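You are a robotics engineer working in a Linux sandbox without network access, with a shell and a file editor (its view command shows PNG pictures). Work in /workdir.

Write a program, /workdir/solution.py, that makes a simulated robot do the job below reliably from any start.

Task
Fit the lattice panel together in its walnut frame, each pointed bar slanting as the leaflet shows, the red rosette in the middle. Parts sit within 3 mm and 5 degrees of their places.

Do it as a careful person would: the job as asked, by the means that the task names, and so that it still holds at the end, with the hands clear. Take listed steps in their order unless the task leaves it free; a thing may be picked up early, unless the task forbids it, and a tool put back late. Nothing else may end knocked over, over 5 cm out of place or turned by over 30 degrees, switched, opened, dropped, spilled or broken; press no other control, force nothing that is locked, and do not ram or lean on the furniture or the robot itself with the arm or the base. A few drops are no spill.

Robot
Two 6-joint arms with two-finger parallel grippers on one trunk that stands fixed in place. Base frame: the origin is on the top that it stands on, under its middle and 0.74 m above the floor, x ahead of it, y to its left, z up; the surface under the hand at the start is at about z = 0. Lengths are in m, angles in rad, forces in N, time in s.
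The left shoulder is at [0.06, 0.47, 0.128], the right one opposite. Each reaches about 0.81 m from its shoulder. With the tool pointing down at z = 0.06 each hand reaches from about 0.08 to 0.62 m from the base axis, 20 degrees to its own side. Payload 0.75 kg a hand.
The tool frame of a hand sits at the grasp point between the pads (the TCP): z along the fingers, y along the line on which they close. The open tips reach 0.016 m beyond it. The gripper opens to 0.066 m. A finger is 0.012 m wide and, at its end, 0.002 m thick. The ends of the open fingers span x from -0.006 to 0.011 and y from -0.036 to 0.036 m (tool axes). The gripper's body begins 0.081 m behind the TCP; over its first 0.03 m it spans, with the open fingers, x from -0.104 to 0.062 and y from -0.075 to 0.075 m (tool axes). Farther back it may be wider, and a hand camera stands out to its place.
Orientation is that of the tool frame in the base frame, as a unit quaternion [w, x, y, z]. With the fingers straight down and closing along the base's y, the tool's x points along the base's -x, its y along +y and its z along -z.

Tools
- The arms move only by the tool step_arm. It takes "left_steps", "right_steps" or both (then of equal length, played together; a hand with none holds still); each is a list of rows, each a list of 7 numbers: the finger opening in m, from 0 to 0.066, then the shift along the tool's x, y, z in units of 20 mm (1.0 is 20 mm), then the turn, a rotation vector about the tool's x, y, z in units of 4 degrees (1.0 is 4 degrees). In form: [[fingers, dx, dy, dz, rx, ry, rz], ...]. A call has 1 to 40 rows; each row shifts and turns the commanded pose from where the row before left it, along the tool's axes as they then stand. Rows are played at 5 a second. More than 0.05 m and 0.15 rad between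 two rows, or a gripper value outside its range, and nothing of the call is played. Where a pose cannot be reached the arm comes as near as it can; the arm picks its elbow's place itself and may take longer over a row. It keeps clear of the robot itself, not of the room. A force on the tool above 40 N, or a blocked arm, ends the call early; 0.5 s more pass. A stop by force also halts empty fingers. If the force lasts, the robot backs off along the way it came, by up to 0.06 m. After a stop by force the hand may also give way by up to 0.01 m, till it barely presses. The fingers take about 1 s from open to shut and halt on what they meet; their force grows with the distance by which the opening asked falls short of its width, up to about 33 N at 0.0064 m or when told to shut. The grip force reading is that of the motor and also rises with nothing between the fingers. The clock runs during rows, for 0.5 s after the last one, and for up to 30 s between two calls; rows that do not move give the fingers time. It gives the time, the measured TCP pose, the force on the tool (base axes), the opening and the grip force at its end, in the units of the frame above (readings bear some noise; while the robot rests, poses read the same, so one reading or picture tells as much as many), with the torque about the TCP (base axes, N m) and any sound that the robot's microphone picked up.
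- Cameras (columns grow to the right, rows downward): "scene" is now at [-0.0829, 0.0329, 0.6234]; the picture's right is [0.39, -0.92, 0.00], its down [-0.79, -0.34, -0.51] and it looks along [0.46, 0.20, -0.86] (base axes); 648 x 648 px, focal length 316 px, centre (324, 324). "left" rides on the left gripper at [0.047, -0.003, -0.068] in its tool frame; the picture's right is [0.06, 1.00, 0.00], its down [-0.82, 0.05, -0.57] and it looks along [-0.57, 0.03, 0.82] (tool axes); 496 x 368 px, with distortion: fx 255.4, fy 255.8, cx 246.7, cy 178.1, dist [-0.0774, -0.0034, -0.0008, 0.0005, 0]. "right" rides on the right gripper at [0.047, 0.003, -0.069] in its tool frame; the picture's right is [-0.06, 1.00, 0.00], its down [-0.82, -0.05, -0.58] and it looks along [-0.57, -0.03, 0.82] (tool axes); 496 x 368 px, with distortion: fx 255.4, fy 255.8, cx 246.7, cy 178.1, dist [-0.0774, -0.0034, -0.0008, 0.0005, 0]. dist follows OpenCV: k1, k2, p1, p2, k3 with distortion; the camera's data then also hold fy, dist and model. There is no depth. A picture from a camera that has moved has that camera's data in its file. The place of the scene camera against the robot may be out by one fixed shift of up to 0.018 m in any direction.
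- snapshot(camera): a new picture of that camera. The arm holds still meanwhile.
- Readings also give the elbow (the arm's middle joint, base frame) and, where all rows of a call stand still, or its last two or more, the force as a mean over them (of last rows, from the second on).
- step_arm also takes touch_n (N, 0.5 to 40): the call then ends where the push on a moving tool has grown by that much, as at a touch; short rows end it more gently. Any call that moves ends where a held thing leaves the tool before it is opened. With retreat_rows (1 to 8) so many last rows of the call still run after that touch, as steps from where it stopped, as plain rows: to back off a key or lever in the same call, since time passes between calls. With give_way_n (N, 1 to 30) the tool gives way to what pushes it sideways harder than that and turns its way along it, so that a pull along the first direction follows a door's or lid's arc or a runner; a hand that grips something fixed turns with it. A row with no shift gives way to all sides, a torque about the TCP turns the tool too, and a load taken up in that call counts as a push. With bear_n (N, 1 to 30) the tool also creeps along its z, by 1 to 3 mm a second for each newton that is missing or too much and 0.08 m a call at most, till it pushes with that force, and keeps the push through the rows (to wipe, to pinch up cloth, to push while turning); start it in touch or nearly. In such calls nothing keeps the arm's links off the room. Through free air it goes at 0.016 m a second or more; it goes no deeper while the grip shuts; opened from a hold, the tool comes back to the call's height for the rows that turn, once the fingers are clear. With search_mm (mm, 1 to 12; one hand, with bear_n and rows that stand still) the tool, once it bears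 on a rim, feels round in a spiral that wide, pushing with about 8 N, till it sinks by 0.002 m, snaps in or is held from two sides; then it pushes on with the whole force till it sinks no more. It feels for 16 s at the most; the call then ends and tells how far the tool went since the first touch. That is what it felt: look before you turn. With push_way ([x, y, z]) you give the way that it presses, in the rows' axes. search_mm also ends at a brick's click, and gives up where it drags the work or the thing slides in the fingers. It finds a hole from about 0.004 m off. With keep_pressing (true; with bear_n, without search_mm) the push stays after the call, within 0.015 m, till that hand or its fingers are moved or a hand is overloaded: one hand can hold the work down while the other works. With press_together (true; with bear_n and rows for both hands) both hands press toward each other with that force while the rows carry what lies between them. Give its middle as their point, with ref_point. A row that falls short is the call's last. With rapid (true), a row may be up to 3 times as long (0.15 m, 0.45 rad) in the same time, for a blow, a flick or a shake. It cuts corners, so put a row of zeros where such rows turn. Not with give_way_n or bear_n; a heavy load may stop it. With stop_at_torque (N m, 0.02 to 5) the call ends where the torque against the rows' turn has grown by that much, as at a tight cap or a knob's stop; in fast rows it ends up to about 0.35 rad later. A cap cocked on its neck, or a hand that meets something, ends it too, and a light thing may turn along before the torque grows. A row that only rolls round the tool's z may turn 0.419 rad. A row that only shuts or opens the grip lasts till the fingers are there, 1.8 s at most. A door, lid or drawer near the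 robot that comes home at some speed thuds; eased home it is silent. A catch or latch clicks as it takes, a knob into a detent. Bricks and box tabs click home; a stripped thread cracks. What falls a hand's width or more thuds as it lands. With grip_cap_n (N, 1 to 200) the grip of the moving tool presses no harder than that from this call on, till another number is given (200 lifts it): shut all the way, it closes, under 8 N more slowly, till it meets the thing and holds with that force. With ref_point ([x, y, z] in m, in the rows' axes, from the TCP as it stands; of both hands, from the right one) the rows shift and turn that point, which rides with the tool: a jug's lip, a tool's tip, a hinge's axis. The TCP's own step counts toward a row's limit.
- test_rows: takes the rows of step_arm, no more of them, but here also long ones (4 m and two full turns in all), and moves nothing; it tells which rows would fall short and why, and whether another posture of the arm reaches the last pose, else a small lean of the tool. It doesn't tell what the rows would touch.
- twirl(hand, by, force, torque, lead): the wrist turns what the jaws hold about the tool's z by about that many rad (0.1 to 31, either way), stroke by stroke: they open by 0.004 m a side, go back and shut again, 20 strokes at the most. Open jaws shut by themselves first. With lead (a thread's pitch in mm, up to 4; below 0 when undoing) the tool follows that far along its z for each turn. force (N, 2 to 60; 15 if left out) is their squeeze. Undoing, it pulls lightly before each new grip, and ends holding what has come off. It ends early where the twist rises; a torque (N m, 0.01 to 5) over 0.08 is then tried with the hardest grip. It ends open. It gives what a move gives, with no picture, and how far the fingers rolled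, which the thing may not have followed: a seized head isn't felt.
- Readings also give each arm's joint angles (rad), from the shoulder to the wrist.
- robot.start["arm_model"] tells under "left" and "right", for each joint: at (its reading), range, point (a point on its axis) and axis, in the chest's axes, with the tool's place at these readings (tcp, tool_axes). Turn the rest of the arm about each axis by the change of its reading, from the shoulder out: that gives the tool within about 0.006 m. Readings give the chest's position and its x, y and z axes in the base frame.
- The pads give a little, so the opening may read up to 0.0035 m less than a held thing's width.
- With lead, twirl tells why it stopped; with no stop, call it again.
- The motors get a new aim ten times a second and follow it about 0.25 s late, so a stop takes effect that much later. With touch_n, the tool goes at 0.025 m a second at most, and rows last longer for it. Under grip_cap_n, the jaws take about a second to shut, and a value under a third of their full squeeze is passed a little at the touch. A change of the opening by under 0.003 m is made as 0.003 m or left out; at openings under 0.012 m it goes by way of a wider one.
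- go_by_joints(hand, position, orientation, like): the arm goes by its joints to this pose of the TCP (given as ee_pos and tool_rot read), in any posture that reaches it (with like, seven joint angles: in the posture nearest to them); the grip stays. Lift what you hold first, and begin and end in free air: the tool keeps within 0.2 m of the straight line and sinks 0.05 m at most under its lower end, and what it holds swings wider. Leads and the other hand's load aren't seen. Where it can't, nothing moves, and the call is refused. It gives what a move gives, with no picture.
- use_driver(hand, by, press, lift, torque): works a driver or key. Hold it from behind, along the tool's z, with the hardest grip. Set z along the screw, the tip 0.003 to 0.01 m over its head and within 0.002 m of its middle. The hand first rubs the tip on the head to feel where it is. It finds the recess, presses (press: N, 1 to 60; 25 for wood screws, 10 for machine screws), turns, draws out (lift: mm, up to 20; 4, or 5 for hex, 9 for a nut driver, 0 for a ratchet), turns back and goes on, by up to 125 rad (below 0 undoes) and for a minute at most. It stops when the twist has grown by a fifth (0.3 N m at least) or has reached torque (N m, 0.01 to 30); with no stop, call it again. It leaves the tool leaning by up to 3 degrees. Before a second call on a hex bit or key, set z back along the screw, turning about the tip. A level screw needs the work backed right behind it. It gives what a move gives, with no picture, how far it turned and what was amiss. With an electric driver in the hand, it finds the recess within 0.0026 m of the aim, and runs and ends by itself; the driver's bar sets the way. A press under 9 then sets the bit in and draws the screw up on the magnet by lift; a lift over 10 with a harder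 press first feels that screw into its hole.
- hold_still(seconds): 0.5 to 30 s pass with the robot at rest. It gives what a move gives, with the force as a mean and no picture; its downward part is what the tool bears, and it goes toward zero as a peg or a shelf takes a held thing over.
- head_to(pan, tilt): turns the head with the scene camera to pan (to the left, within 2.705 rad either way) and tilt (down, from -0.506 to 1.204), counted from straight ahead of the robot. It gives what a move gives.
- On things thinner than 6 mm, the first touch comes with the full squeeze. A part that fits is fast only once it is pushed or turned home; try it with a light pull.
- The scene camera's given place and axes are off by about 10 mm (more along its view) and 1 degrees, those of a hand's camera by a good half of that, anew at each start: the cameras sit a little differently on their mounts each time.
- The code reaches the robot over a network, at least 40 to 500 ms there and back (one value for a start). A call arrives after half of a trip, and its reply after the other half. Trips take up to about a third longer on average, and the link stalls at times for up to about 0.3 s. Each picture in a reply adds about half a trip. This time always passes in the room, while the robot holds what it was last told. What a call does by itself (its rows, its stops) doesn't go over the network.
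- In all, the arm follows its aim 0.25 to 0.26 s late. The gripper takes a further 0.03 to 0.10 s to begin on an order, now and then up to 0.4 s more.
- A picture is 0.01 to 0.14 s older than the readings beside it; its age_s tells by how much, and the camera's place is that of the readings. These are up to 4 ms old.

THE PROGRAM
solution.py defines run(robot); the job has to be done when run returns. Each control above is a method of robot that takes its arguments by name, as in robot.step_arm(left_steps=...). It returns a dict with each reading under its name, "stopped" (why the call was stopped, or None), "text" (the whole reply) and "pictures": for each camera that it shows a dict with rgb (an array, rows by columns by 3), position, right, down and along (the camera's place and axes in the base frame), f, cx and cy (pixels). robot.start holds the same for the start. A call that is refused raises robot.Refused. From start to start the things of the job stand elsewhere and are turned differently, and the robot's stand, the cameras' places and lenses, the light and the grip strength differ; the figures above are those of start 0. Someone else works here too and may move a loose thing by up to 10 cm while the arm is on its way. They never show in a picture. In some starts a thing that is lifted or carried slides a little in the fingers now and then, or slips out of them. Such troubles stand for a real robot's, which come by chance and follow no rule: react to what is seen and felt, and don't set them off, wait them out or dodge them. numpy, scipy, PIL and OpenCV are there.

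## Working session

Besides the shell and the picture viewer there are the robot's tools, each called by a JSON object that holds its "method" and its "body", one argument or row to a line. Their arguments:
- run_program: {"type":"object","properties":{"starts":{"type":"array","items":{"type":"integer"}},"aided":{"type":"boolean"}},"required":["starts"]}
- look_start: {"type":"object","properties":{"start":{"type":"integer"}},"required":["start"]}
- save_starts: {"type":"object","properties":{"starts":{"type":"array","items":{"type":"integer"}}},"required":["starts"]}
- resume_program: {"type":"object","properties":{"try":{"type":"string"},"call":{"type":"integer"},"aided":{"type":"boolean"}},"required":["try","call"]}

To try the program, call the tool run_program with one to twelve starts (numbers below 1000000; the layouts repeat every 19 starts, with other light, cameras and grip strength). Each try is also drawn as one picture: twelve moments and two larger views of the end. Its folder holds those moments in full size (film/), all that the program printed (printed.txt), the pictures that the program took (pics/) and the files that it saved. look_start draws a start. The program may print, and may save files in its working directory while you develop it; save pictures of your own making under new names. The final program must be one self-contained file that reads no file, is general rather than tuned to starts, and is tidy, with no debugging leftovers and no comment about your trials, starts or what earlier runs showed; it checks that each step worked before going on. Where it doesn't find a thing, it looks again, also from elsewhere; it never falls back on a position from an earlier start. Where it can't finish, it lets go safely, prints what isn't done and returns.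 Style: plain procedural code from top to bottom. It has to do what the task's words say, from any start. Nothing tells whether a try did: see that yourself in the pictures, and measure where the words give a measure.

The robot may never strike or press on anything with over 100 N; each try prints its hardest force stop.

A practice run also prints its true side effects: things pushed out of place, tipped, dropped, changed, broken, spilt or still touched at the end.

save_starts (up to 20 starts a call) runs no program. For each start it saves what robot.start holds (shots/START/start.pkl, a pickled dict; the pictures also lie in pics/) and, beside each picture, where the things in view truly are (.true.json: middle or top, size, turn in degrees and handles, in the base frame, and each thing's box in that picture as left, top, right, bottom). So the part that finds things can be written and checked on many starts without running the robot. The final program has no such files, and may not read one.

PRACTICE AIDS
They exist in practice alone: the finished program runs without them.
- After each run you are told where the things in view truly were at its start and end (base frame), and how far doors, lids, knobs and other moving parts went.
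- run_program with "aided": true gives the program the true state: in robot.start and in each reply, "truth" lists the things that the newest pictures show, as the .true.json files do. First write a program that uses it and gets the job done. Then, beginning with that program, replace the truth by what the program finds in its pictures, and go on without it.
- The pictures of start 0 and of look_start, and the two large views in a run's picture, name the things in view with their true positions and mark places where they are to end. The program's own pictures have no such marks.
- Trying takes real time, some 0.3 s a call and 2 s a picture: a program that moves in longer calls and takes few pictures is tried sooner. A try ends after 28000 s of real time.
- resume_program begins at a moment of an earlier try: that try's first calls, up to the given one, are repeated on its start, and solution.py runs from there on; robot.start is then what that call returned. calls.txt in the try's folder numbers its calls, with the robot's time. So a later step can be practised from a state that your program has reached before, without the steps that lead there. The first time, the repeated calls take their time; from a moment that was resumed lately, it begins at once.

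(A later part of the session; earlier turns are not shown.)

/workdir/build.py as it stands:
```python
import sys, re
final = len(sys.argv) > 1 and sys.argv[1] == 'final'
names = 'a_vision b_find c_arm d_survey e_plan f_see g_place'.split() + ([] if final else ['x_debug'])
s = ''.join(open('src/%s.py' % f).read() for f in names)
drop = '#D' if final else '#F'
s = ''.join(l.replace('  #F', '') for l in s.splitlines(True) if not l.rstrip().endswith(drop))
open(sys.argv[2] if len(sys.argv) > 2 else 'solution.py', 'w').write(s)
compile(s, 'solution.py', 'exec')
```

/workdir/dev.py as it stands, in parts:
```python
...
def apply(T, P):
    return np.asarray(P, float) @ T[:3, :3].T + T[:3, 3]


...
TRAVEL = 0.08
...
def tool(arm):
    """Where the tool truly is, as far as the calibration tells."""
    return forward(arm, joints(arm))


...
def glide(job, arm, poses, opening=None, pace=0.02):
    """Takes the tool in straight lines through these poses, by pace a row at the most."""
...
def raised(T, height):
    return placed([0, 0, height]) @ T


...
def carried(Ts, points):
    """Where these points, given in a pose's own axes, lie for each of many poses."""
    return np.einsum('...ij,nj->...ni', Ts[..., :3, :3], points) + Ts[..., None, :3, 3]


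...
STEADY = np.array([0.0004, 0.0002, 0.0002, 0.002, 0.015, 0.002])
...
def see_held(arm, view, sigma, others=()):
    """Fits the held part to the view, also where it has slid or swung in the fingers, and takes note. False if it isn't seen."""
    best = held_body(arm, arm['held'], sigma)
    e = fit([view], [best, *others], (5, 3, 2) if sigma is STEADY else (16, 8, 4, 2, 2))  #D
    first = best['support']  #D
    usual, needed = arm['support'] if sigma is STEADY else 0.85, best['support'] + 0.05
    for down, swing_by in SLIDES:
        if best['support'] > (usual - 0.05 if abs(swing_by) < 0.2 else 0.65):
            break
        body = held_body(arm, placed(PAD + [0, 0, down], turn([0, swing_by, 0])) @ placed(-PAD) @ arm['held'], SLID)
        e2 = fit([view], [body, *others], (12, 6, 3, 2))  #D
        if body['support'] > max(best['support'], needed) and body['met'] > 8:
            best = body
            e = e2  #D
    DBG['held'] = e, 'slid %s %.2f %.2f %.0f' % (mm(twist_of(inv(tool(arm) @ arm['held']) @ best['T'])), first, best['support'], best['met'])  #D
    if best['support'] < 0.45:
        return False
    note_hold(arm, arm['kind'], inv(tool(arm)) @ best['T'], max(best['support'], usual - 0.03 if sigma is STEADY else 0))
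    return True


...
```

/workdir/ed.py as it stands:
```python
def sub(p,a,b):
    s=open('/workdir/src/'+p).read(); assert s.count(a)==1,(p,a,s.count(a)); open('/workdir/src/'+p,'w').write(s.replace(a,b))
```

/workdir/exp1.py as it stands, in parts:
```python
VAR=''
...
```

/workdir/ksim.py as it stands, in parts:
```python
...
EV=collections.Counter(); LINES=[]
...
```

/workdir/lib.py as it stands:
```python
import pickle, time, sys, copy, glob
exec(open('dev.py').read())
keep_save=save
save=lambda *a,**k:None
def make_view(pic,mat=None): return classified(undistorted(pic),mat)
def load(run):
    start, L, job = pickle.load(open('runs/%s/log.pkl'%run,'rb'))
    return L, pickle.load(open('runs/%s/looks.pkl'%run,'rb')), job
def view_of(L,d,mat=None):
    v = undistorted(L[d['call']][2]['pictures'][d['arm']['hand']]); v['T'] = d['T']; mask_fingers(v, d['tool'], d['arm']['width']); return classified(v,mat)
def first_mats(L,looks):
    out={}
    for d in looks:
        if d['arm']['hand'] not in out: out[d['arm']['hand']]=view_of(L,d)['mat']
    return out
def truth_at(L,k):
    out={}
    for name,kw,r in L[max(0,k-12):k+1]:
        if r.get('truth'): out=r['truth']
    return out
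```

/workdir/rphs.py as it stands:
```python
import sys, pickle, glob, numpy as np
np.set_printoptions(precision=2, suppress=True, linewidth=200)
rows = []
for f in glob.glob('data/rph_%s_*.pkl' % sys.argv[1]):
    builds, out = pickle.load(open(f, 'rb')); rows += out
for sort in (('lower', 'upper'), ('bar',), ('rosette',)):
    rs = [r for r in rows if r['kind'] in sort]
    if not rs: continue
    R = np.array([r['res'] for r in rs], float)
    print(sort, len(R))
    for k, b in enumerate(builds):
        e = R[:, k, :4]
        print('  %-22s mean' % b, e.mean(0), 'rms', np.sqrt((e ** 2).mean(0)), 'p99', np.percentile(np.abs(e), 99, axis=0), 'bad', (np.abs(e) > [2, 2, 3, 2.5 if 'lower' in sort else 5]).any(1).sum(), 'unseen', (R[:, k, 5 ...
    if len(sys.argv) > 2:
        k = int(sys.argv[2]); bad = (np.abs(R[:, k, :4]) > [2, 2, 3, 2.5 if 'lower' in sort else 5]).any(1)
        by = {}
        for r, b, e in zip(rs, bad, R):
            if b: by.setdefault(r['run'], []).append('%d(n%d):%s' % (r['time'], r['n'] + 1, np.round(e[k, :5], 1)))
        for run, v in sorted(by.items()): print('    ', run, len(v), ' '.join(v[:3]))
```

View /workdir/v/m407b.png

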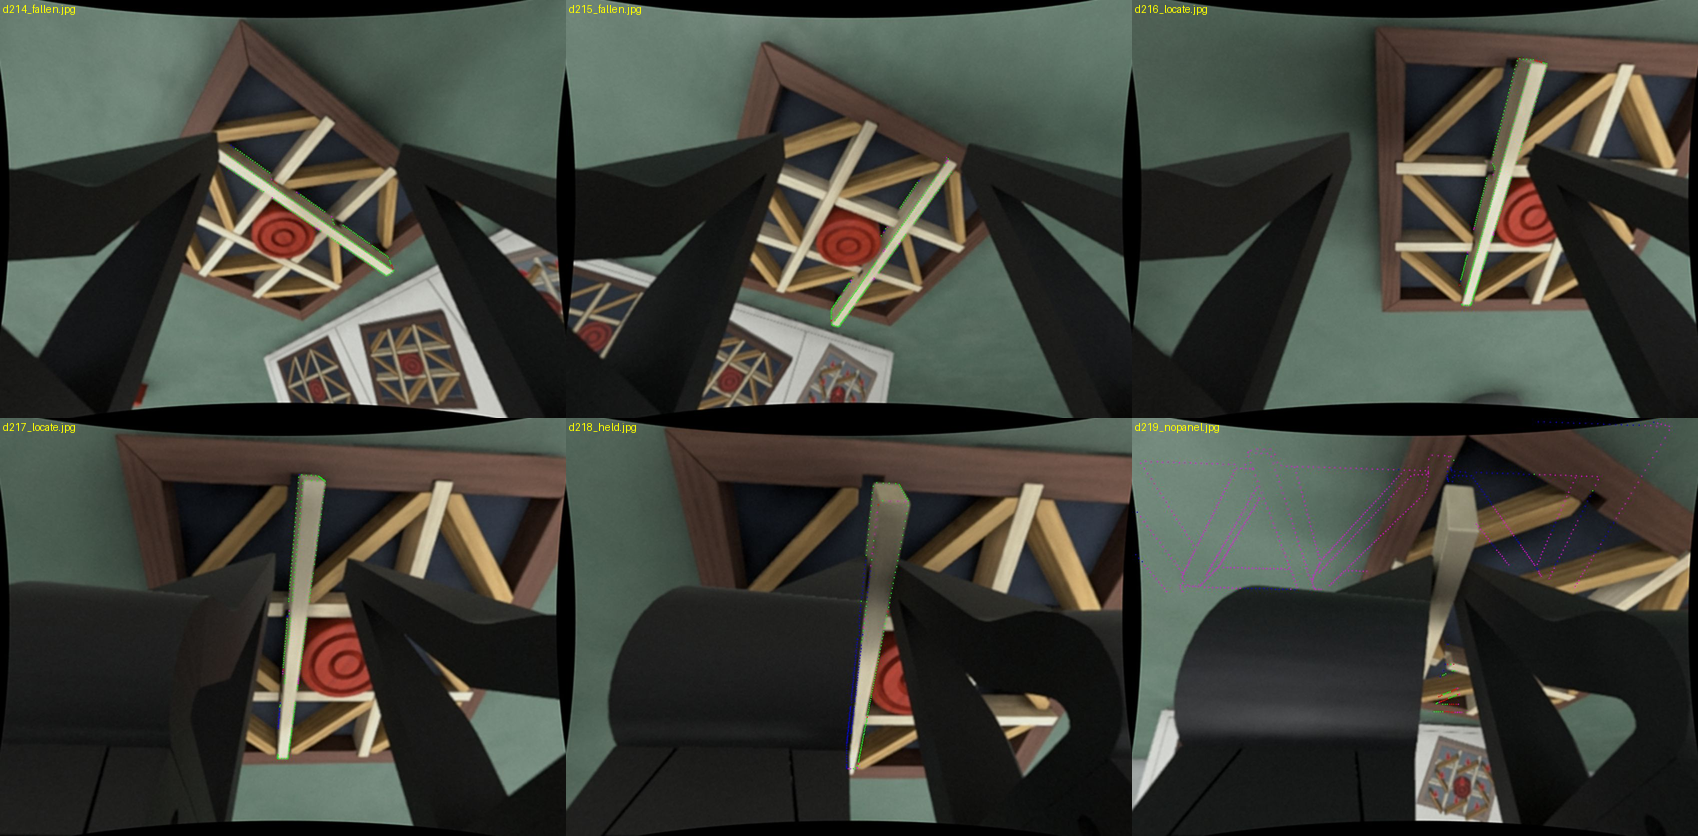

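```bash
cd /workdir; sed -n '/^def swing/,/^def park/p' src/c_arm.py; cat ksim.py | head -70; cat rph0.out; ls data/rph*
```

```text
def swing(job, arm, T, opening=None):
    """Takes the tool to T above the things on the table, by the shortest way round that stays clear."""
    now = tool(arm)
    if now[2, 3] < TRAVEL - 0.015 and not glide(job, arm, [raised(now, TRAVEL - now[2, 3])]):
        return False
    a, b, goal = joints(arm), posture(arm, raised(T, max(0, TRAVEL - T[2, 3]))), posture(arm, T)
    if b is None or goal is None:
        return False
    ways = [[a, b], [a, np.r_[a[:5], b[5]], b], [a, np.r_[b[:5], a[5]], b]]
    for radius in (0.44, 0.36, 0.28):
        tucked = posture(arm, ahead_of_shoulder(arm, radius, max(now[2, 3], TRAVEL + 0.01)))
        if tucked is None:
            continue
        via = [[np.r_[waist, tucked[1:5], roll] for roll in (a[5], b[5])] for waist in (a[0], b[0])]
        ways += [[a, via[0][0], via[1][1], b], [a, via[0][0], via[0][1], via[1][1], b], [a, via[0][0], via[1][0], via[1][1], b]]
    best = None
    for stops in ways:
        path = spread_out(arm, stops + [goal])
        poses = np.array([forward(arm, q) for q in path])
        room = np.minimum(clearance(job, poses, arm['load']), poses[:, 2, 3] - min(TRAVEL, T[2, 3]) + 0.035)
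        cost = len(path) + 3000 * np.maximum(0.02 - room, 0).max() + 300 * np.maximum(0.02 - room, 0).sum()
        if best is None or cost < best[0]:
            best = cost, path
        if room.min() > 0.02 and stops is ways[0]:
            break
    path = [a] + best[1]
    return follow(job, arm, path[1:-1] + [goal + (path[-2] - goal) * rest for rest in (0.4, 0.12, 0)], opening)


def park(job, arm):
# kinematic dry run of the planner on the true layouts, with random calibration errors and random displacements
import json, collections
exec(open('lib.py').read())
EV=collections.Counter(); LINES=[]
def note(*a):
    LINES.append(' '.join(map(str,a)))
    if a[0] in ('SET DOWN','LOST','HAND OVER','BLOCKED'): EV[a[0]]+=1
sabotage=lambda *a:False
DBG.update(reply={'left_wrist_force':0,'right_wrist_force':0},held=(None,''),panel=(None,''))
def follow(job,arm,path,opening=None):
    arm['opening']=arm['opening'] if opening is None else opening; arm['parked']=False
    P=np.array(path)-arm['errors'][:6]
    room=np.minimum(P-arm['limits'][:,0],arm['limits'][:,1]-P)
    who='<'.join(sys._getframe(i).f_code.co_name for i in (1,2,3))
    if room.min()<0: EV['limit j%d %s'%(room.min(0).argmin(),who)]+=1
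    Ts=np.array([forward(arm,q) for q in path]); c=clearance(job,Ts,arm['load']).min()
    if c<0: EV['clear %s'%who]+=1; LINES.append('CLEAR %.3f %s'%(c,who))
    EV['rows']+=len(path)
    arm['read']=P[-1]; return True
def wrap(name):
    f=globals()[name]
    def g(*a,**k):
        r=f(*a,**k)
        if not r: EV['fail %s<%s'%(name,sys._getframe(1).f_code.co_name)]+=1; LINES.append('FAIL %s<%s'%(name,sys._getframe(1).f_code.co_name))
        return r
    globals()[name]=g
wrap('travel'); wrap('glide'); wrap('park')
def grip(job,arm,opening,rows=1):
    arm['opening']=opening; arm['width']=opening or dict(strip=.007,bar=.007,rosette=.053)[SORT[CUR['kind']]]
look=lambda job,arm:{}
CUR={}; KINDS={}
def locate(job,arm,part,half,enough):
    if part['kind']=='strip': part['kind']=part['true']
    CUR['kind']=part['kind']; return True
def see_held(arm,view,sigma,others=()):
    return True
watch=lambda job,arm,seat:feet(job,arm,seat)
see_panel=lambda *a:[1]
seated=lambda *a:1
def inspect(job):
    arm = min(job['arms'].values(), key=lambda arm: abs(arm['points'][1, 1] - job['frame'][1, 3]))
    for bearing in (-1.4, 0, 1.4): travel(job, arm, viewpoint(job, arm, bearing, 0.11, 0.12, 0), OPEN)
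def search(job,family,effort): EV['search']+=1
def sim(start,seed,shake):
    EV.clear(); LINES.clear(); rng=np.random.default_rng(seed)
    S=pickle.load(open('shots/%d/start.pkl'%start,'rb'))
    things=[]
    for c in ('scene','left','right'):
        for t in json.load(open('shots/%d/pics/000_%s.true.json'%(start,c)))['things']:
            if not any(t['centre']==u['centre'] for u in things): things.append(t)
    view=make_view(S['pictures']['scene'])
    job=dict(arms={h:make_arm(S,h) for h in ('left','right')},easels=find_easels([view]),places=[],parts=[])
    for arm in job['arms'].values(): park(job,arm)
    for arm in job['arms'].values(): arm['errors']=rng.normal(size=12)*ARM_SIGMA
    fr=[t for t in things if 'lattice frame' in t['name']][0]
    job['frame']=flat(*fr['centre'][:2],0,wrapped(np.radians(fr['yaw']),np.pi/2))
    for t in things:
        kind={'notched maple strip':'strip','pointed oak bar':'bar','red rosette':'rosette'}.get(t['name'])
        if kind: job['parts'].append(dict(kind=kind,true='lower' if t['tilt']==0 else 'upper',T=flat(*t['centre'],np.radians(t['yaw'])),tried=[]))
    if len(job['parts'])!=13: return print(start,'only',len(job['parts']))
    grid=table_grid(*TABLE,CELL); free=np.ones(grid.shape[:2],bool)
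    for t in things:
        if not any(w in t['name'] for w in ('lattice frame','notched maple strip','pointed oak bar','red rosette','mat')):
            free&=~(np.abs(apply(inv(flat(*t['centre'][:2],0,np.radians(t['yaw']))),grid)[...,:2])<np.array(t['size'][:2])/2).all(-1)
    job['clutter']=distance_map(free)
    moved=''
    for _ in range(shake):
        for _ in range(100):
            a=rng.uniform(0,7); D=placed([*(rng.uniform(0.04,0.1)*np.array([np.cos(a),np.sin(a)])),0]); spin=flat(0,0,0,rng.normal()*0.2)
            if rng.random()<0.4:
data/rph_b_1.pkl
```

```bash
cd /workdir; export OMP_NUM_THREADS=1 OPENBLAS_NUM_THREADS=1; python3 - <<'E'
s=open('ksim.py').read()
if 'LOW' not in s:
    s=s.replace("    EV['rows']+=len(path)\n","    EV['rows']+=len(path)\n    if who.startswith('swing') and len(arm['load']) and carried(Ts,arm['load'])[...,2].min()<0.03: EV['LOW %s %.0f'%(arm['kind'],1e3*carried(Ts,arm['load'])[...,2].min())]+=1\n")
    open('ksim.py','w').write(s)
E
python3 build.py dbg dev.py; time python3 ksim.py 300 338 2 > ka.out 2>&1; grep -c . ka.out; grep LOW ka.out | cut -c1-200; tail -3 ka.out | cut -c1-200; python3 rphs.py b 1 | cut -c1-220
```

```text
38
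335 2335 pp OK {'rows': 1865, 'SET DOWN': 1}
336 2336 pp OK {'rows': 1760}
337 2337 pp OK {'rows': 1995, 'SET DOWN': 2}
('lower', 'upper') 504
  exp1.py:               mean [-0.32 -0.01  0.03  0.17] rms [0.63 0.47 0.84 0.54] p99 [1.69 1.12 2.66 1.79] bad 7 unseen 0 sup 0.96
  exp1.py:o              mean [-0.31 -0.01  0.07  0.16] rms [0.62 0.47 0.86 0.54] p99 [1.66 1.15 2.72 1.84] bad 9 unseen 0 sup 0.96
  exp1.py:os             mean [-0.31 -0.01  0.07  0.17] rms [0.62 0.47 0.86 0.55] p99 [1.66 1.15 3.1  1.84] bad 10 unseen 0 sup 0.96
     022_start308 1 247(n38):[-0.4  0.1  2.3  2.7  1. ]
     022_start401 2 186(n17):[-2.2 -0.7 -1.1  0.1  1. ] 188(n18):[-2.1 -0.5 -0.5 -0.   1. ]
     022_start403 2 295(n41):[-2.6  0.1 -2.2  0.8  0.9] 311(n45):[-1.2 -0.8 -3.3 -0.5  1. ]
     023_start412 4 217(n31):[-0.4  0.1  4.5  4.3  0.9] 220(n32):[-0.8 -0.3  4.2  2.2  0.9] 222(n33):[-1.2 -0.3  4.4  2.4  0.9]
('bar',) 919
  exp1.py:               mean [ 0.06  0.05  0.15 -0.14] rms [0.87 0.52 0.64 0.8 ] p99 [2.33 1.2  1.88 2.36] bad 23 unseen 0 sup 0.90
  exp1.py:o              mean [ 0.06  0.05  0.14 -0.09] rms [0.86 0.52 0.67 0.86] p99 [2.27 1.19 1.95 2.72] bad 24 unseen 0 sup 0.90
  exp1.py:os             mean [ 0.09  0.05  0.15 -0.08] rms [0.88 0.52 0.67 0.86] p99 [2.32 1.19 1.95 2.57] bad 27 unseen 0 sup 0.90
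     021_start323 4 501(n103):[ 2.  -0.6  1.5 -1.   1. ] 607(n131):[-2.4  0.4 -0.5  0.7  0.9] 608(n132):[-2.3 -0.4 -0.9  0.9  0.9]
     022_start208 2 1118(n181):[ 2.1  0.   1.1 -0.5  0.9] 1121(n182):[ 2.2  0.8  1.7 -0.6  0.8]
     022_start210 1 798(n134):[-2.9  0.6 -0.5  1.2  0.8]
     022_start308 1 555(n116):[ 2.2  0.1  1.2 -0.9  0.9]
     022_start314 4 348(n69):[2.7 0.5 0.4 1.7 0.9] 649(n150):[ 2.1  0.4 -0.7  1.3  0.8] 652(n151):[ 2.3  0.4 -0.9 -0.2  0.9]
     022_start403 1 836(n150):[ 2.1 -0.1  1.5 -1.3  0.9]
     023_start334 1 386(n83):[ 2.3 -0.   1.6 -1.7  0.9]
     023_start404 1 546(n134):[-2.   0.4 -0.5  0.8  0.8]
     023_start408 5 474(n83):[2.1 0.3 0.8 1.1 0.9] 500(n90):[-2.2 -0.1 -2.2  3.9  0.9] 502(n91):[-2.5  0.  -2.7  3.6  0.9]
     023_start410 4 371(n76):[-2.2 -0.   0.1 -0.4  0.9] 524(n122):[ 2.  -0.6  0.6 -0.7  0.9] 572(n134):[ 2.1 -0.4 -0.3 -0.6  0.8]
('rosette',) 92
  exp1.py:               mean [ 0.55  0.08 -0.57  0.04] rms [0.77 0.46 0.65 2.13] p99 [1.59 0.99 1.25 5.55] bad 3 unseen 0 sup 0.86
  exp1.py:o              mean [ 0.58  0.08 -0.56  0.16] rms [0.8  0.46 0.64 2.21] p99 [1.59 0.99 1.21 5.56] bad 2 unseen 0 sup 0.87
  exp1.py:os             mean [ 0.58  0.08 -0.56  0.16] rms [0.8  0.46 0.64 2.21] p99 [1.59 0.99 1.21 5.56] bad 2 unseen 0 sup 0.86
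     021_start210 1 413(n62):[ 0.6  0.2 -0.5  5.7  0.9]
     022_start210 1 474(n66):[ 1.7  0.  -0.8 -5.5  0.8]
real	3m47.861s
user	3m29.674s
sys	0m4.695s
```

```bash
cd /workdir; python3 - <<'E'
from ed import sub
sub('c_arm.py',"""    if now[2, 3] < TRAVEL - 0.015 and not glide(job, arm, [raised(now, TRAVEL - now[2, 3])]):
        return False
""","""    lift = max(TRAVEL - now[2, 3], 0.055 - apply(now, arm['load'])[:, 2].min(initial=1))
    if lift > 0.015 and not glide(job, arm, [raised(now, lift)]):
        return False
""")
sub('c_arm.py',"max(now[2, 3], TRAVEL + 0.01)","max(tool(arm)[2, 3], TRAVEL + 0.01)")
E
ps aux | grep rph | head -3; cat rph0.out; python3 build.py dbg dev.py; python3 ksim.py 300 304 2; ls data/rph*
```

```text
agent     9204  0.0  0.0   7696  3020 ?        S    20:36   0:00 timeout 3000 python3 rph.py b 0 exp1.py:,exp1.py:o,exp1.py:os 021_* 022_* 023_*
agent     9352  0.0  0.0   4320  2636 ?        S    20:45   0:00 grep rph
300 2300 pp OK {'rows': 2000, 'SET DOWN': 2}
301 2301 Fp OK {'rows': 1838}
302 2302 pp OK {'rows': 1895, 'SET DOWN': 2}
303 2303 pp OK {'rows': 1694}
data/rph_b_1.pkl
```

```bash
cd /workdir; export OMP_NUM_THREADS=1 OPENBLAS_NUM_THREADS=1; python3 - <<'E'
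s=open('dev.py').read()
a="        if body['support'] > max(best['support'], needed) and body['met'] > 8:"
assert s.count(a)==1
s=s.replace(a,"        if body['support'] > max(best['support'], needed) and body['met'] > max(8, ('m' in VAR) * best['met'] + ('2' in VAR)):")
open('exp2.py','w').write("VAR=''\n"+s)
E
timeout 570 python3 rph.py c 1 exp2.py:,exp2.py:m,exp2.py:m2 '022_*' '023_*' ; python3 rphs.py c 1 | cut -c1-220;  python3 rphs.py b 1 | cut -c1-220
```

```text
('lower', 'upper') 358
  exp2.py:               mean [-0.32 -0.02  0.14  0.18] rms [0.66 0.46 0.95 0.59] p99 [1.74 1.15 3.17 1.99] bad 9 unseen 0 sup 0.96
  exp2.py:m              mean [-0.31 -0.02  0.07  0.15] rms [0.65 0.46 0.83 0.5 ] p99 [1.74 1.15 2.46 1.73] bad 4 unseen 0 sup 0.96
  exp2.py:m2             mean [-0.3  -0.01  0.09  0.14] rms [0.62 0.46 0.8  0.49] p99 [1.67 1.15 2.46 1.73] bad 2 unseen 0 sup 0.96
     022_start401 2 186(n17):[-2.2 -0.7 -1.1  0.1  1. ] 188(n18):[-2.1 -0.5 -0.5 -0.   1. ]
     022_start403 2 295(n41):[-2.6  0.1 -2.2  0.8  0.9] 311(n45):[-1.2 -0.8 -3.3 -0.5  1. ]
('bar',) 699
  exp2.py:               mean [ 0.08  0.1   0.2  -0.14] rms [0.87 0.52 0.72 0.9 ] p99 [2.28 1.19 2.04 3.07] bad 19 unseen 0 sup 0.90
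  exp2.py:m              mean [ 0.06  0.09  0.23 -0.18] rms [0.83 0.52 0.67 0.79] p99 [2.13 1.19 1.76 2.46] bad 11 unseen 0 sup 0.90
  exp2.py:m2             mean [ 0.06  0.1   0.22 -0.18] rms [0.83 0.52 0.67 0.79] p99 [2.13 1.19 1.76 2.39] bad 11 unseen 0 sup 0.90
     022_start208 2 1118(n181):[ 2.1  0.   1.1 -0.5  0.8] 1121(n182):[ 2.2  0.9  1.7 -0.6  0.8]
     022_start210 1 798(n134):[-2.9  0.6 -0.5  1.2  0.8]
     022_start308 1 555(n116):[ 2.2  0.1  1.2 -0.9  0.9]
     022_start403 1 836(n150):[ 2.1 -0.1  1.5 -1.3  0.9]
     023_start334 1 386(n83):[ 2.3 -0.   1.6 -1.7  0.9]
     023_start404 1 546(n134):[-2.   0.4 -0.5  0.8  0.8]
     023_start408 1 474(n83):[2.1 0.2 0.8 1.  0.9]
     023_start410 3 371(n76):[-2.2 -0.   0.1 -0.4  0.9] 572(n134):[ 2.1 -0.4 -0.3 -0.6  0.8] 574(n135):[ 2.5 -0.2  0.2 -0.8  0.8]
('rosette',) 70
  exp2.py:               mean [ 0.51  0.1  -0.58  0.09] rms [0.75 0.47 0.66 2.  ] p99 [1.62 1.02 1.22 5.02] bad 1 unseen 0 sup 0.87
  exp2.py:m              mean [ 0.46  0.11 -0.58  0.12] rms [0.68 0.47 0.66 1.7 ] p99 [1.37 1.02 1.28 4.26] bad 0 unseen 0 sup 0.87
  exp2.py:m2             mean [ 0.46  0.11 -0.58  0.12] rms [0.68 0.47 0.66 1.7 ] p99 [1.37 1.02 1.28 4.26] bad 0 unseen 0 sup 0.87
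('lower', 'upper') 1047
  exp1.py:               mean [-0.25 -0.1  -0.22  0.11] rms [1.15 0.6  2.48 1.94] p99 [1.69 2.36 9.64 6.47] bad 37 unseen 0 sup 0.95
  exp1.py:o              mean [-0.28 -0.04 -0.07  0.16] rms [0.63 0.47 0.84 0.49] p99 [1.67 1.2  2.74 1.71] bad 17 unseen 0 sup 0.95
  exp1.py:os             mean [-0.28 -0.04 -0.05  0.16] rms [0.63 0.47 0.83 0.5 ] p99 [1.67 1.2  2.78 1.69] bad 18 unseen 0 sup 0.95
     022_start308 1 247(n38):[-0.4  0.1  2.3  2.7  1. ]
     022_start401 2 186(n17):[-2.2 -0.7 -1.1  0.1  1. ] 188(n18):[-2.1 -0.5 -0.5 -0.   1. ]
     022_start403 2 295(n41):[-2.6  0.1 -2.2  0.8  0.9] 311(n45):[-1.2 -0.8 -3.3 -0.5  1. ]
     023_start407 8 1326(n221):[-2.4 -0.5 -0.6  0.2  0.8] 1328(n222):[-2.2 -0.1 -1.   0.5  0.8] 1351(n226):[-2.6 -1.   0.1  1.   0.8]
     023_start412 4 217(n31):[-0.4  0.1  4.5  4.3  0.9] 220(n32):[-0.8 -0.3  4.2  2.2  0.9] 222(n33):[-1.2 -0.3  4.4  2.4  0.9]
('bar',) 1993
  exp1.py:               mean [ 0.09  0.07  0.13 -0.16] rms [0.85 0.52 0.62 0.84] p99 [2.29 1.27 1.79 2.68] bad 43 unseen 0 sup 0.90
  exp1.py:o              mean [ 0.09  0.07  0.15 -0.14] rms [0.87 0.52 0.65 0.93] p99 [2.31 1.25 1.88 3.43] bad 56 unseen 0 sup 0.90
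  exp1.py:os             mean [ 0.1   0.07  0.16 -0.15] rms [0.88 0.52 0.65 0.92] p99 [2.34 1.25 1.88 3.43] bad 58 unseen 0 sup 0.90
     021_start213 3 320(n63):[-0.7 -0.4  1.9 -5.9  0.9] 322(n64):[-1.  -0.4  1.8 -5.6  0.9] 618(n137):[ 2.2  0.3  1.3 -1.1  0.8]
     021_start314 3 454(n105):[ 2.6  0.2  1.4 -1.6  0.9] 541(n125):[ 2.  -0.4  1.2 -0.5  0.9] 662(n155):[ 2.   0.6  0.3 -1.2  0.9]
     021_start323 4 501(n103):[ 2.  -0.6  1.5 -1.   1. ] 607(n131):[-2.4  0.4 -0.5  0.7  0.9] 608(n132):[-2.3 -0.4 -0.9  0.9  0.9]
     021_start329 2 541(n123):[-3.3  0.8 -1.4  1.2  1. ] 587(n135):[-3.8  1.   3.4  8.5  0.9]
     022_start208 2 1118(n181):[ 2.1  0.   1.1 -0.5  0.9] 1121(n182):[ 2.2  0.8  1.7 -0.6  0.8]
     022_start209 3 821(n154):[-2.2  1.3  0.2  0.5  1. ] 822(n155):[-2.1  0.8 -0.  -0.3  1. ] 1090(n204):[-2.1  0.4 -2.   2.9  0.9]
     022_start210 1 798(n134):[-2.9  0.6 -0.5  1.2  0.8]
     022_start308 1 555(n116):[ 2.2  0.1  1.2 -0.9  0.9]
     022_start312 1 714(n151):[2.5 0.  0.7 0.4 0.9]
     022_start314 4 348(n69):[2.7 0.5 0.4 1.7 0.9] 649(n150):[ 2.1  0.4 -0.7  1.3  0.8] 652(n151):[ 2.3  0.4 -0.9 -0.2  0.9]
     022_start400 4 392(n66):[ 2.  -0.2  0.7  0.   0.9] 558(n110):[ 2.  -0.1 -0.1 -0.9  0.9] 572(n113):[2.  0.4 0.2 0.3 0.9]
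     022_start403 1 836(n150):[ 2.1 -0.1  1.5 -1.3  0.9]
     023_start322 4 740(n149):[ 2.3 -0.1 -0.6  4.6  0.9] 751(n150):[ 4.   0.2 -0.2 -3.3  0.9] 753(n151):[ 3.8 -0.9 -0.3 -3.1  0.9]
     023_start334 1 386(n83):[ 2.3 -0.   1.6 -1.7  0.9]
     023_start337 1 523(n120):[ 2.3 -0.5  1.  -0.5  0.9]
     023_start404 1 546(n134):[-2.   0.4 -0.5  0.8  0.8]
     023_start407 4 542(n81):[-0.5  0.9  0.5 -5.1  0.8] 659(n110):[ 2.4  0.8 -1.  -2.3  1. ] 767(n134):[ 2.   0.5  0.4 -0.4  0.9]
     023_start408 5 474(n83):[2.1 0.3 0.8 1.1 0.9] 500(n90):[-2.2 -0.1 -2.2  3.9  0.9] 502(n91):[-2.5  0.  -2.7  3.6  0.9]
     023_start409 1 494(n80):[2.  0.1 0.2 0.5 0.9]
     023_start410 4 371(n76):[-2.2 -0.   0.1 -0.4  0.9] 524(n122):[ 2.  -0.6  0.6 -0.7  0.9] 572(n134):[ 2.1 -0.4 -0.3 -0.6  0.8]
     023_start411 6 348(n67):[ 2.9 -0.8  0.6  0.6  0.9] 570(n132):[-2.2  0.7 -0.4  0.4  0.9] 573(n134):[-2.8  0.  -0.8  0.5  0.9]
('rosette',) 190
  exp1.py:               mean [ 0.6   0.04 -0.56  0.06] rms [0.82 0.5  0.66 2.05] p99 [1.64 1.53 1.25 5.55] bad 4 unseen 0 sup 0.87
  exp1.py:o              mean [ 0.61  0.04 -0.56  0.12] rms [0.83 0.5  0.66 2.07] p99 [1.6  1.53 1.24 5.56] bad 3 unseen 0 sup 0.87
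  exp1.py:os             mean [ 0.61  0.04 -0.56  0.12] rms [0.83 0.5  0.66 2.07] p99 [1.6  1.53 1.24 5.56] bad 3 unseen 0 sup 0.86
     021_start210 1 413(n62):[ 0.6  0.2 -0.5  5.7  0.9]
     022_start210 1 474(n66):[ 1.7  0.  -0.8 -5.5  0.8]
     023_start337 1 309(n61):[ 0.7 -0.6 -0.7 -6.8  0.8]
```

```bash
cd /workdir; export OMP_NUM_THREADS=1 OPENBLAS_NUM_THREADS=1; (timeout 570 python3 rph.py d 0 exp2.py:,exp2.py:m2 '022_*' '023_*' &  timeout 570 python3 rph.py e 2 exp2.py:,exp2.py:m2 '021_*' ; wait); python3 rphs.py d 1 | cut -c1-220;  python3 rphs.py e 1 | cut -c1-220
```

```text
('lower', 'upper') 413
  exp2.py:               mean [-0.26 -0.08 -0.26  0.16] rms [0.65 0.49 0.84 0.44] p99 [1.88 1.52 2.99 1.15] bad 9 unseen 0 sup 0.95
  exp2.py:m2             mean [-0.26 -0.08 -0.25  0.17] rms [0.65 0.49 0.83 0.45] p99 [1.88 1.52 2.84 1.29] bad 8 unseen 0 sup 0.94
     023_start407 8 1326(n221):[-2.4 -0.5 -0.6  0.2  0.8] 1328(n222):[-2.2 -0.1 -1.   0.5  0.8] 1351(n226):[-2.6 -1.   0.1  1.   0.8]
('bar',) 785
  exp2.py:               mean [ 0.09  0.06  0.09 -0.16] rms [0.86 0.52 0.57 0.91] p99 [2.43 1.3  1.69 3.35] bad 24 unseen 0 sup 0.90
  exp2.py:m2             mean [ 0.03  0.06  0.1  -0.18] rms [0.9  0.52 0.56 0.85] p99 [2.22 1.3  1.71 3.22] bad 19 unseen 0 sup 0.90
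     022_start209 3 821(n154):[-2.2  1.3  0.2  0.5  1. ] 822(n155):[-2.1  0.8 -0.  -0.3  1. ] 1090(n204):[-2.1  0.4 -2.   2.8  0.9]
     022_start400 4 392(n66):[ 2.  -0.2  0.3 -0.7  0.9] 558(n110):[ 2.  -0.1 -0.1 -0.9  0.9] 572(n113):[2.  0.4 0.2 0.3 0.9]
     023_start337 1 523(n120):[ 2.3 -0.5  1.  -0.5  0.9]
     023_start407 5 542(n81):[-0.5  0.9  0.5 -5.1  0.8] 767(n134):[ 2.   0.5  0.4 -0.4  0.9] 956(n169):[-5.7  0.6 -0.2 -1.2  0.8]
     023_start411 6 348(n67):[ 2.9 -0.8  0.6  0.6  0.9] 570(n132):[-2.2  0.7 -0.4  0.4  0.9] 573(n134):[-2.8  0.  -0.8  0.5  0.9]
('rosette',) 76
  exp2.py:               mean [ 0.69  0.07 -0.54  0.14] rms [0.9  0.58 0.66 1.9 ] p99 [1.6  1.69 1.23 5.38] bad 1 unseen 0 sup 0.87
  exp2.py:m2             mean [ 0.62  0.06 -0.54  0.23] rms [0.84 0.58 0.66 1.33] p99 [1.55 1.69 1.23 3.06] bad 0 unseen 0 sup 0.87
('lower', 'upper') 276
  exp2.py:               mean [-0.26 -0.02 -0.05  0.13] rms [0.57 0.46 0.59 0.43] p99 [1.32 1.08 1.64 1.18] bad 0 unseen 0 sup 0.96
  exp2.py:m2             mean [-0.26 -0.02 -0.04  0.13] rms [0.57 0.46 0.58 0.43] p99 [1.32 1.08 1.54 1.18] bad 0 unseen 0 sup 0.96
('bar',) 509
  exp2.py:               mean [ 0.09  0.05  0.16 -0.12] rms [0.88 0.51 0.67 0.98] p99 [2.17 1.27 1.88 3.76] bad 13 unseen 0 sup 0.90
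  exp2.py:m2             mean [ 0.08  0.05  0.17 -0.12] rms [0.87 0.52 0.69 0.98] p99 [2.17 1.3  1.98 3.76] bad 12 unseen 0 sup 0.90
     021_start213 3 320(n63):[-0.7 -0.4  1.9 -5.9  0.9] 322(n64):[-1.  -0.4  1.8 -5.6  0.9] 618(n137):[ 2.2  0.3  1.3 -1.1  0.8]
     021_start314 3 454(n105):[ 2.6  0.2  1.4 -1.6  0.9] 541(n125):[ 2.  -0.4  1.2 -0.5  0.9] 662(n155):[ 2.   0.6  0.3 -1.2  0.9]
     021_start323 4 501(n103):[ 2.  -0.6  1.5 -1.   1. ] 607(n131):[-2.4  0.4 -0.5  0.7  0.9] 608(n132):[-2.3 -0.4 -0.9  0.9  0.9]
     021_start329 2 541(n123):[-3.   0.8 -1.1  0.8  0.9] 587(n135):[-3.8  1.   3.4  8.5  0.9]
('rosette',) 44
  exp2.py:               mean [ 0.61 -0.1  -0.57  0.13] rms [0.81 0.4  0.65 2.42] p99 [1.41 0.84 1.2  5.33] bad 1 unseen 0 sup 0.85
  exp2.py:m2             mean [ 0.48 -0.09 -0.59 -0.07] rms [0.73 0.4  0.67 1.84] p99 [1.41 0.84 1.24 4.62] bad 0 unseen 0 sup 0.85
```

```bash
cd /workdir; export OMP_NUM_THREADS=1 OPENBLAS_NUM_THREADS=1; python3 - <<'E'
from ed import sub
sub('f_see.py',"""    first = best['support']  #D
    usual, needed = arm['support'] if sigma is STEADY else 0.85, best['support'] + 0.05
""","""    usual, first = arm['support'] if sigma is STEADY else 0.85, best['support']
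""")
sub('f_see.py',"""        if body['support'] > max(best['support'], needed) and body['met'] > 8:
""","""        needed = first + (0.05 if body['met'] > best['met'] + 1 else 0.15)
        if body['support'] > max(best['support'], needed) and body['met'] > 8:
""")
E
python3 build.py dbg dev.py; python3 build.py; timeout 400 python3 rph.py f 2 exp2.py:m2,dev.py 023_start407 023_start412 023_start408 023_start322; python3 rphs.py f 1 | cut -c1-220
```

```text
('lower', 'upper') 146
  exp2.py:m2             mean [-0.34 -0.15 -0.5   0.14] rms [0.73 0.56 1.1  0.4 ] p99 [2.32 1.78 4.54 0.96] bad 8 unseen 0 sup 0.94
  dev.py                 mean [-0.34 -0.13 -0.32  0.21] rms [0.73 0.5  0.98 0.74] p99 [2.32 1.42 3.53 1.6 ] bad 7 unseen 0 sup 0.93
     023_start407 7 1326(n221):[-2.4 -0.5 -0.6  0.2  0.8] 1328(n222):[-2.2 -0.1 -1.   0.5  0.8] 1351(n226):[-2.6 -1.   0.1  1.   0.8]
('bar',) 260
  exp2.py:m2             mean [-0.06  0.17  0.22 -0.4 ] rms [1.02 0.53 0.58 1.11] p99 [3.57 1.23 1.59 3.83] bad 6 unseen 0 sup 0.89
  dev.py                 mean [-0.06  0.17  0.22 -0.4 ] rms [1.02 0.53 0.58 1.11] p99 [3.57 1.23 1.59 3.83] bad 6 unseen 0 sup 0.89
     023_start407 5 542(n81):[-0.5  0.9  0.5 -5.1  0.8] 767(n134):[ 2.   0.5  0.4 -0.4  0.9] 956(n169):[-5.7  0.6 -0.2 -1.2  0.8]
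     023_start408 1 474(n83):[2.1 0.2 0.8 1.  0.9]
('rosette',) 30
  exp2.py:m2             mean [ 0.49  0.27 -0.52 -0.12] rms [0.76 0.74 0.61 1.23] p99 [1.45 1.8  1.18 3.04] bad 0 unseen 0 sup 0.88
  dev.py                 mean [ 0.49  0.27 -0.52 -0.12] rms [0.76 0.74 0.61 1.23] p99 [1.45 1.8  1.18 3.04] bad 0 unseen 0 sup 0.88
```

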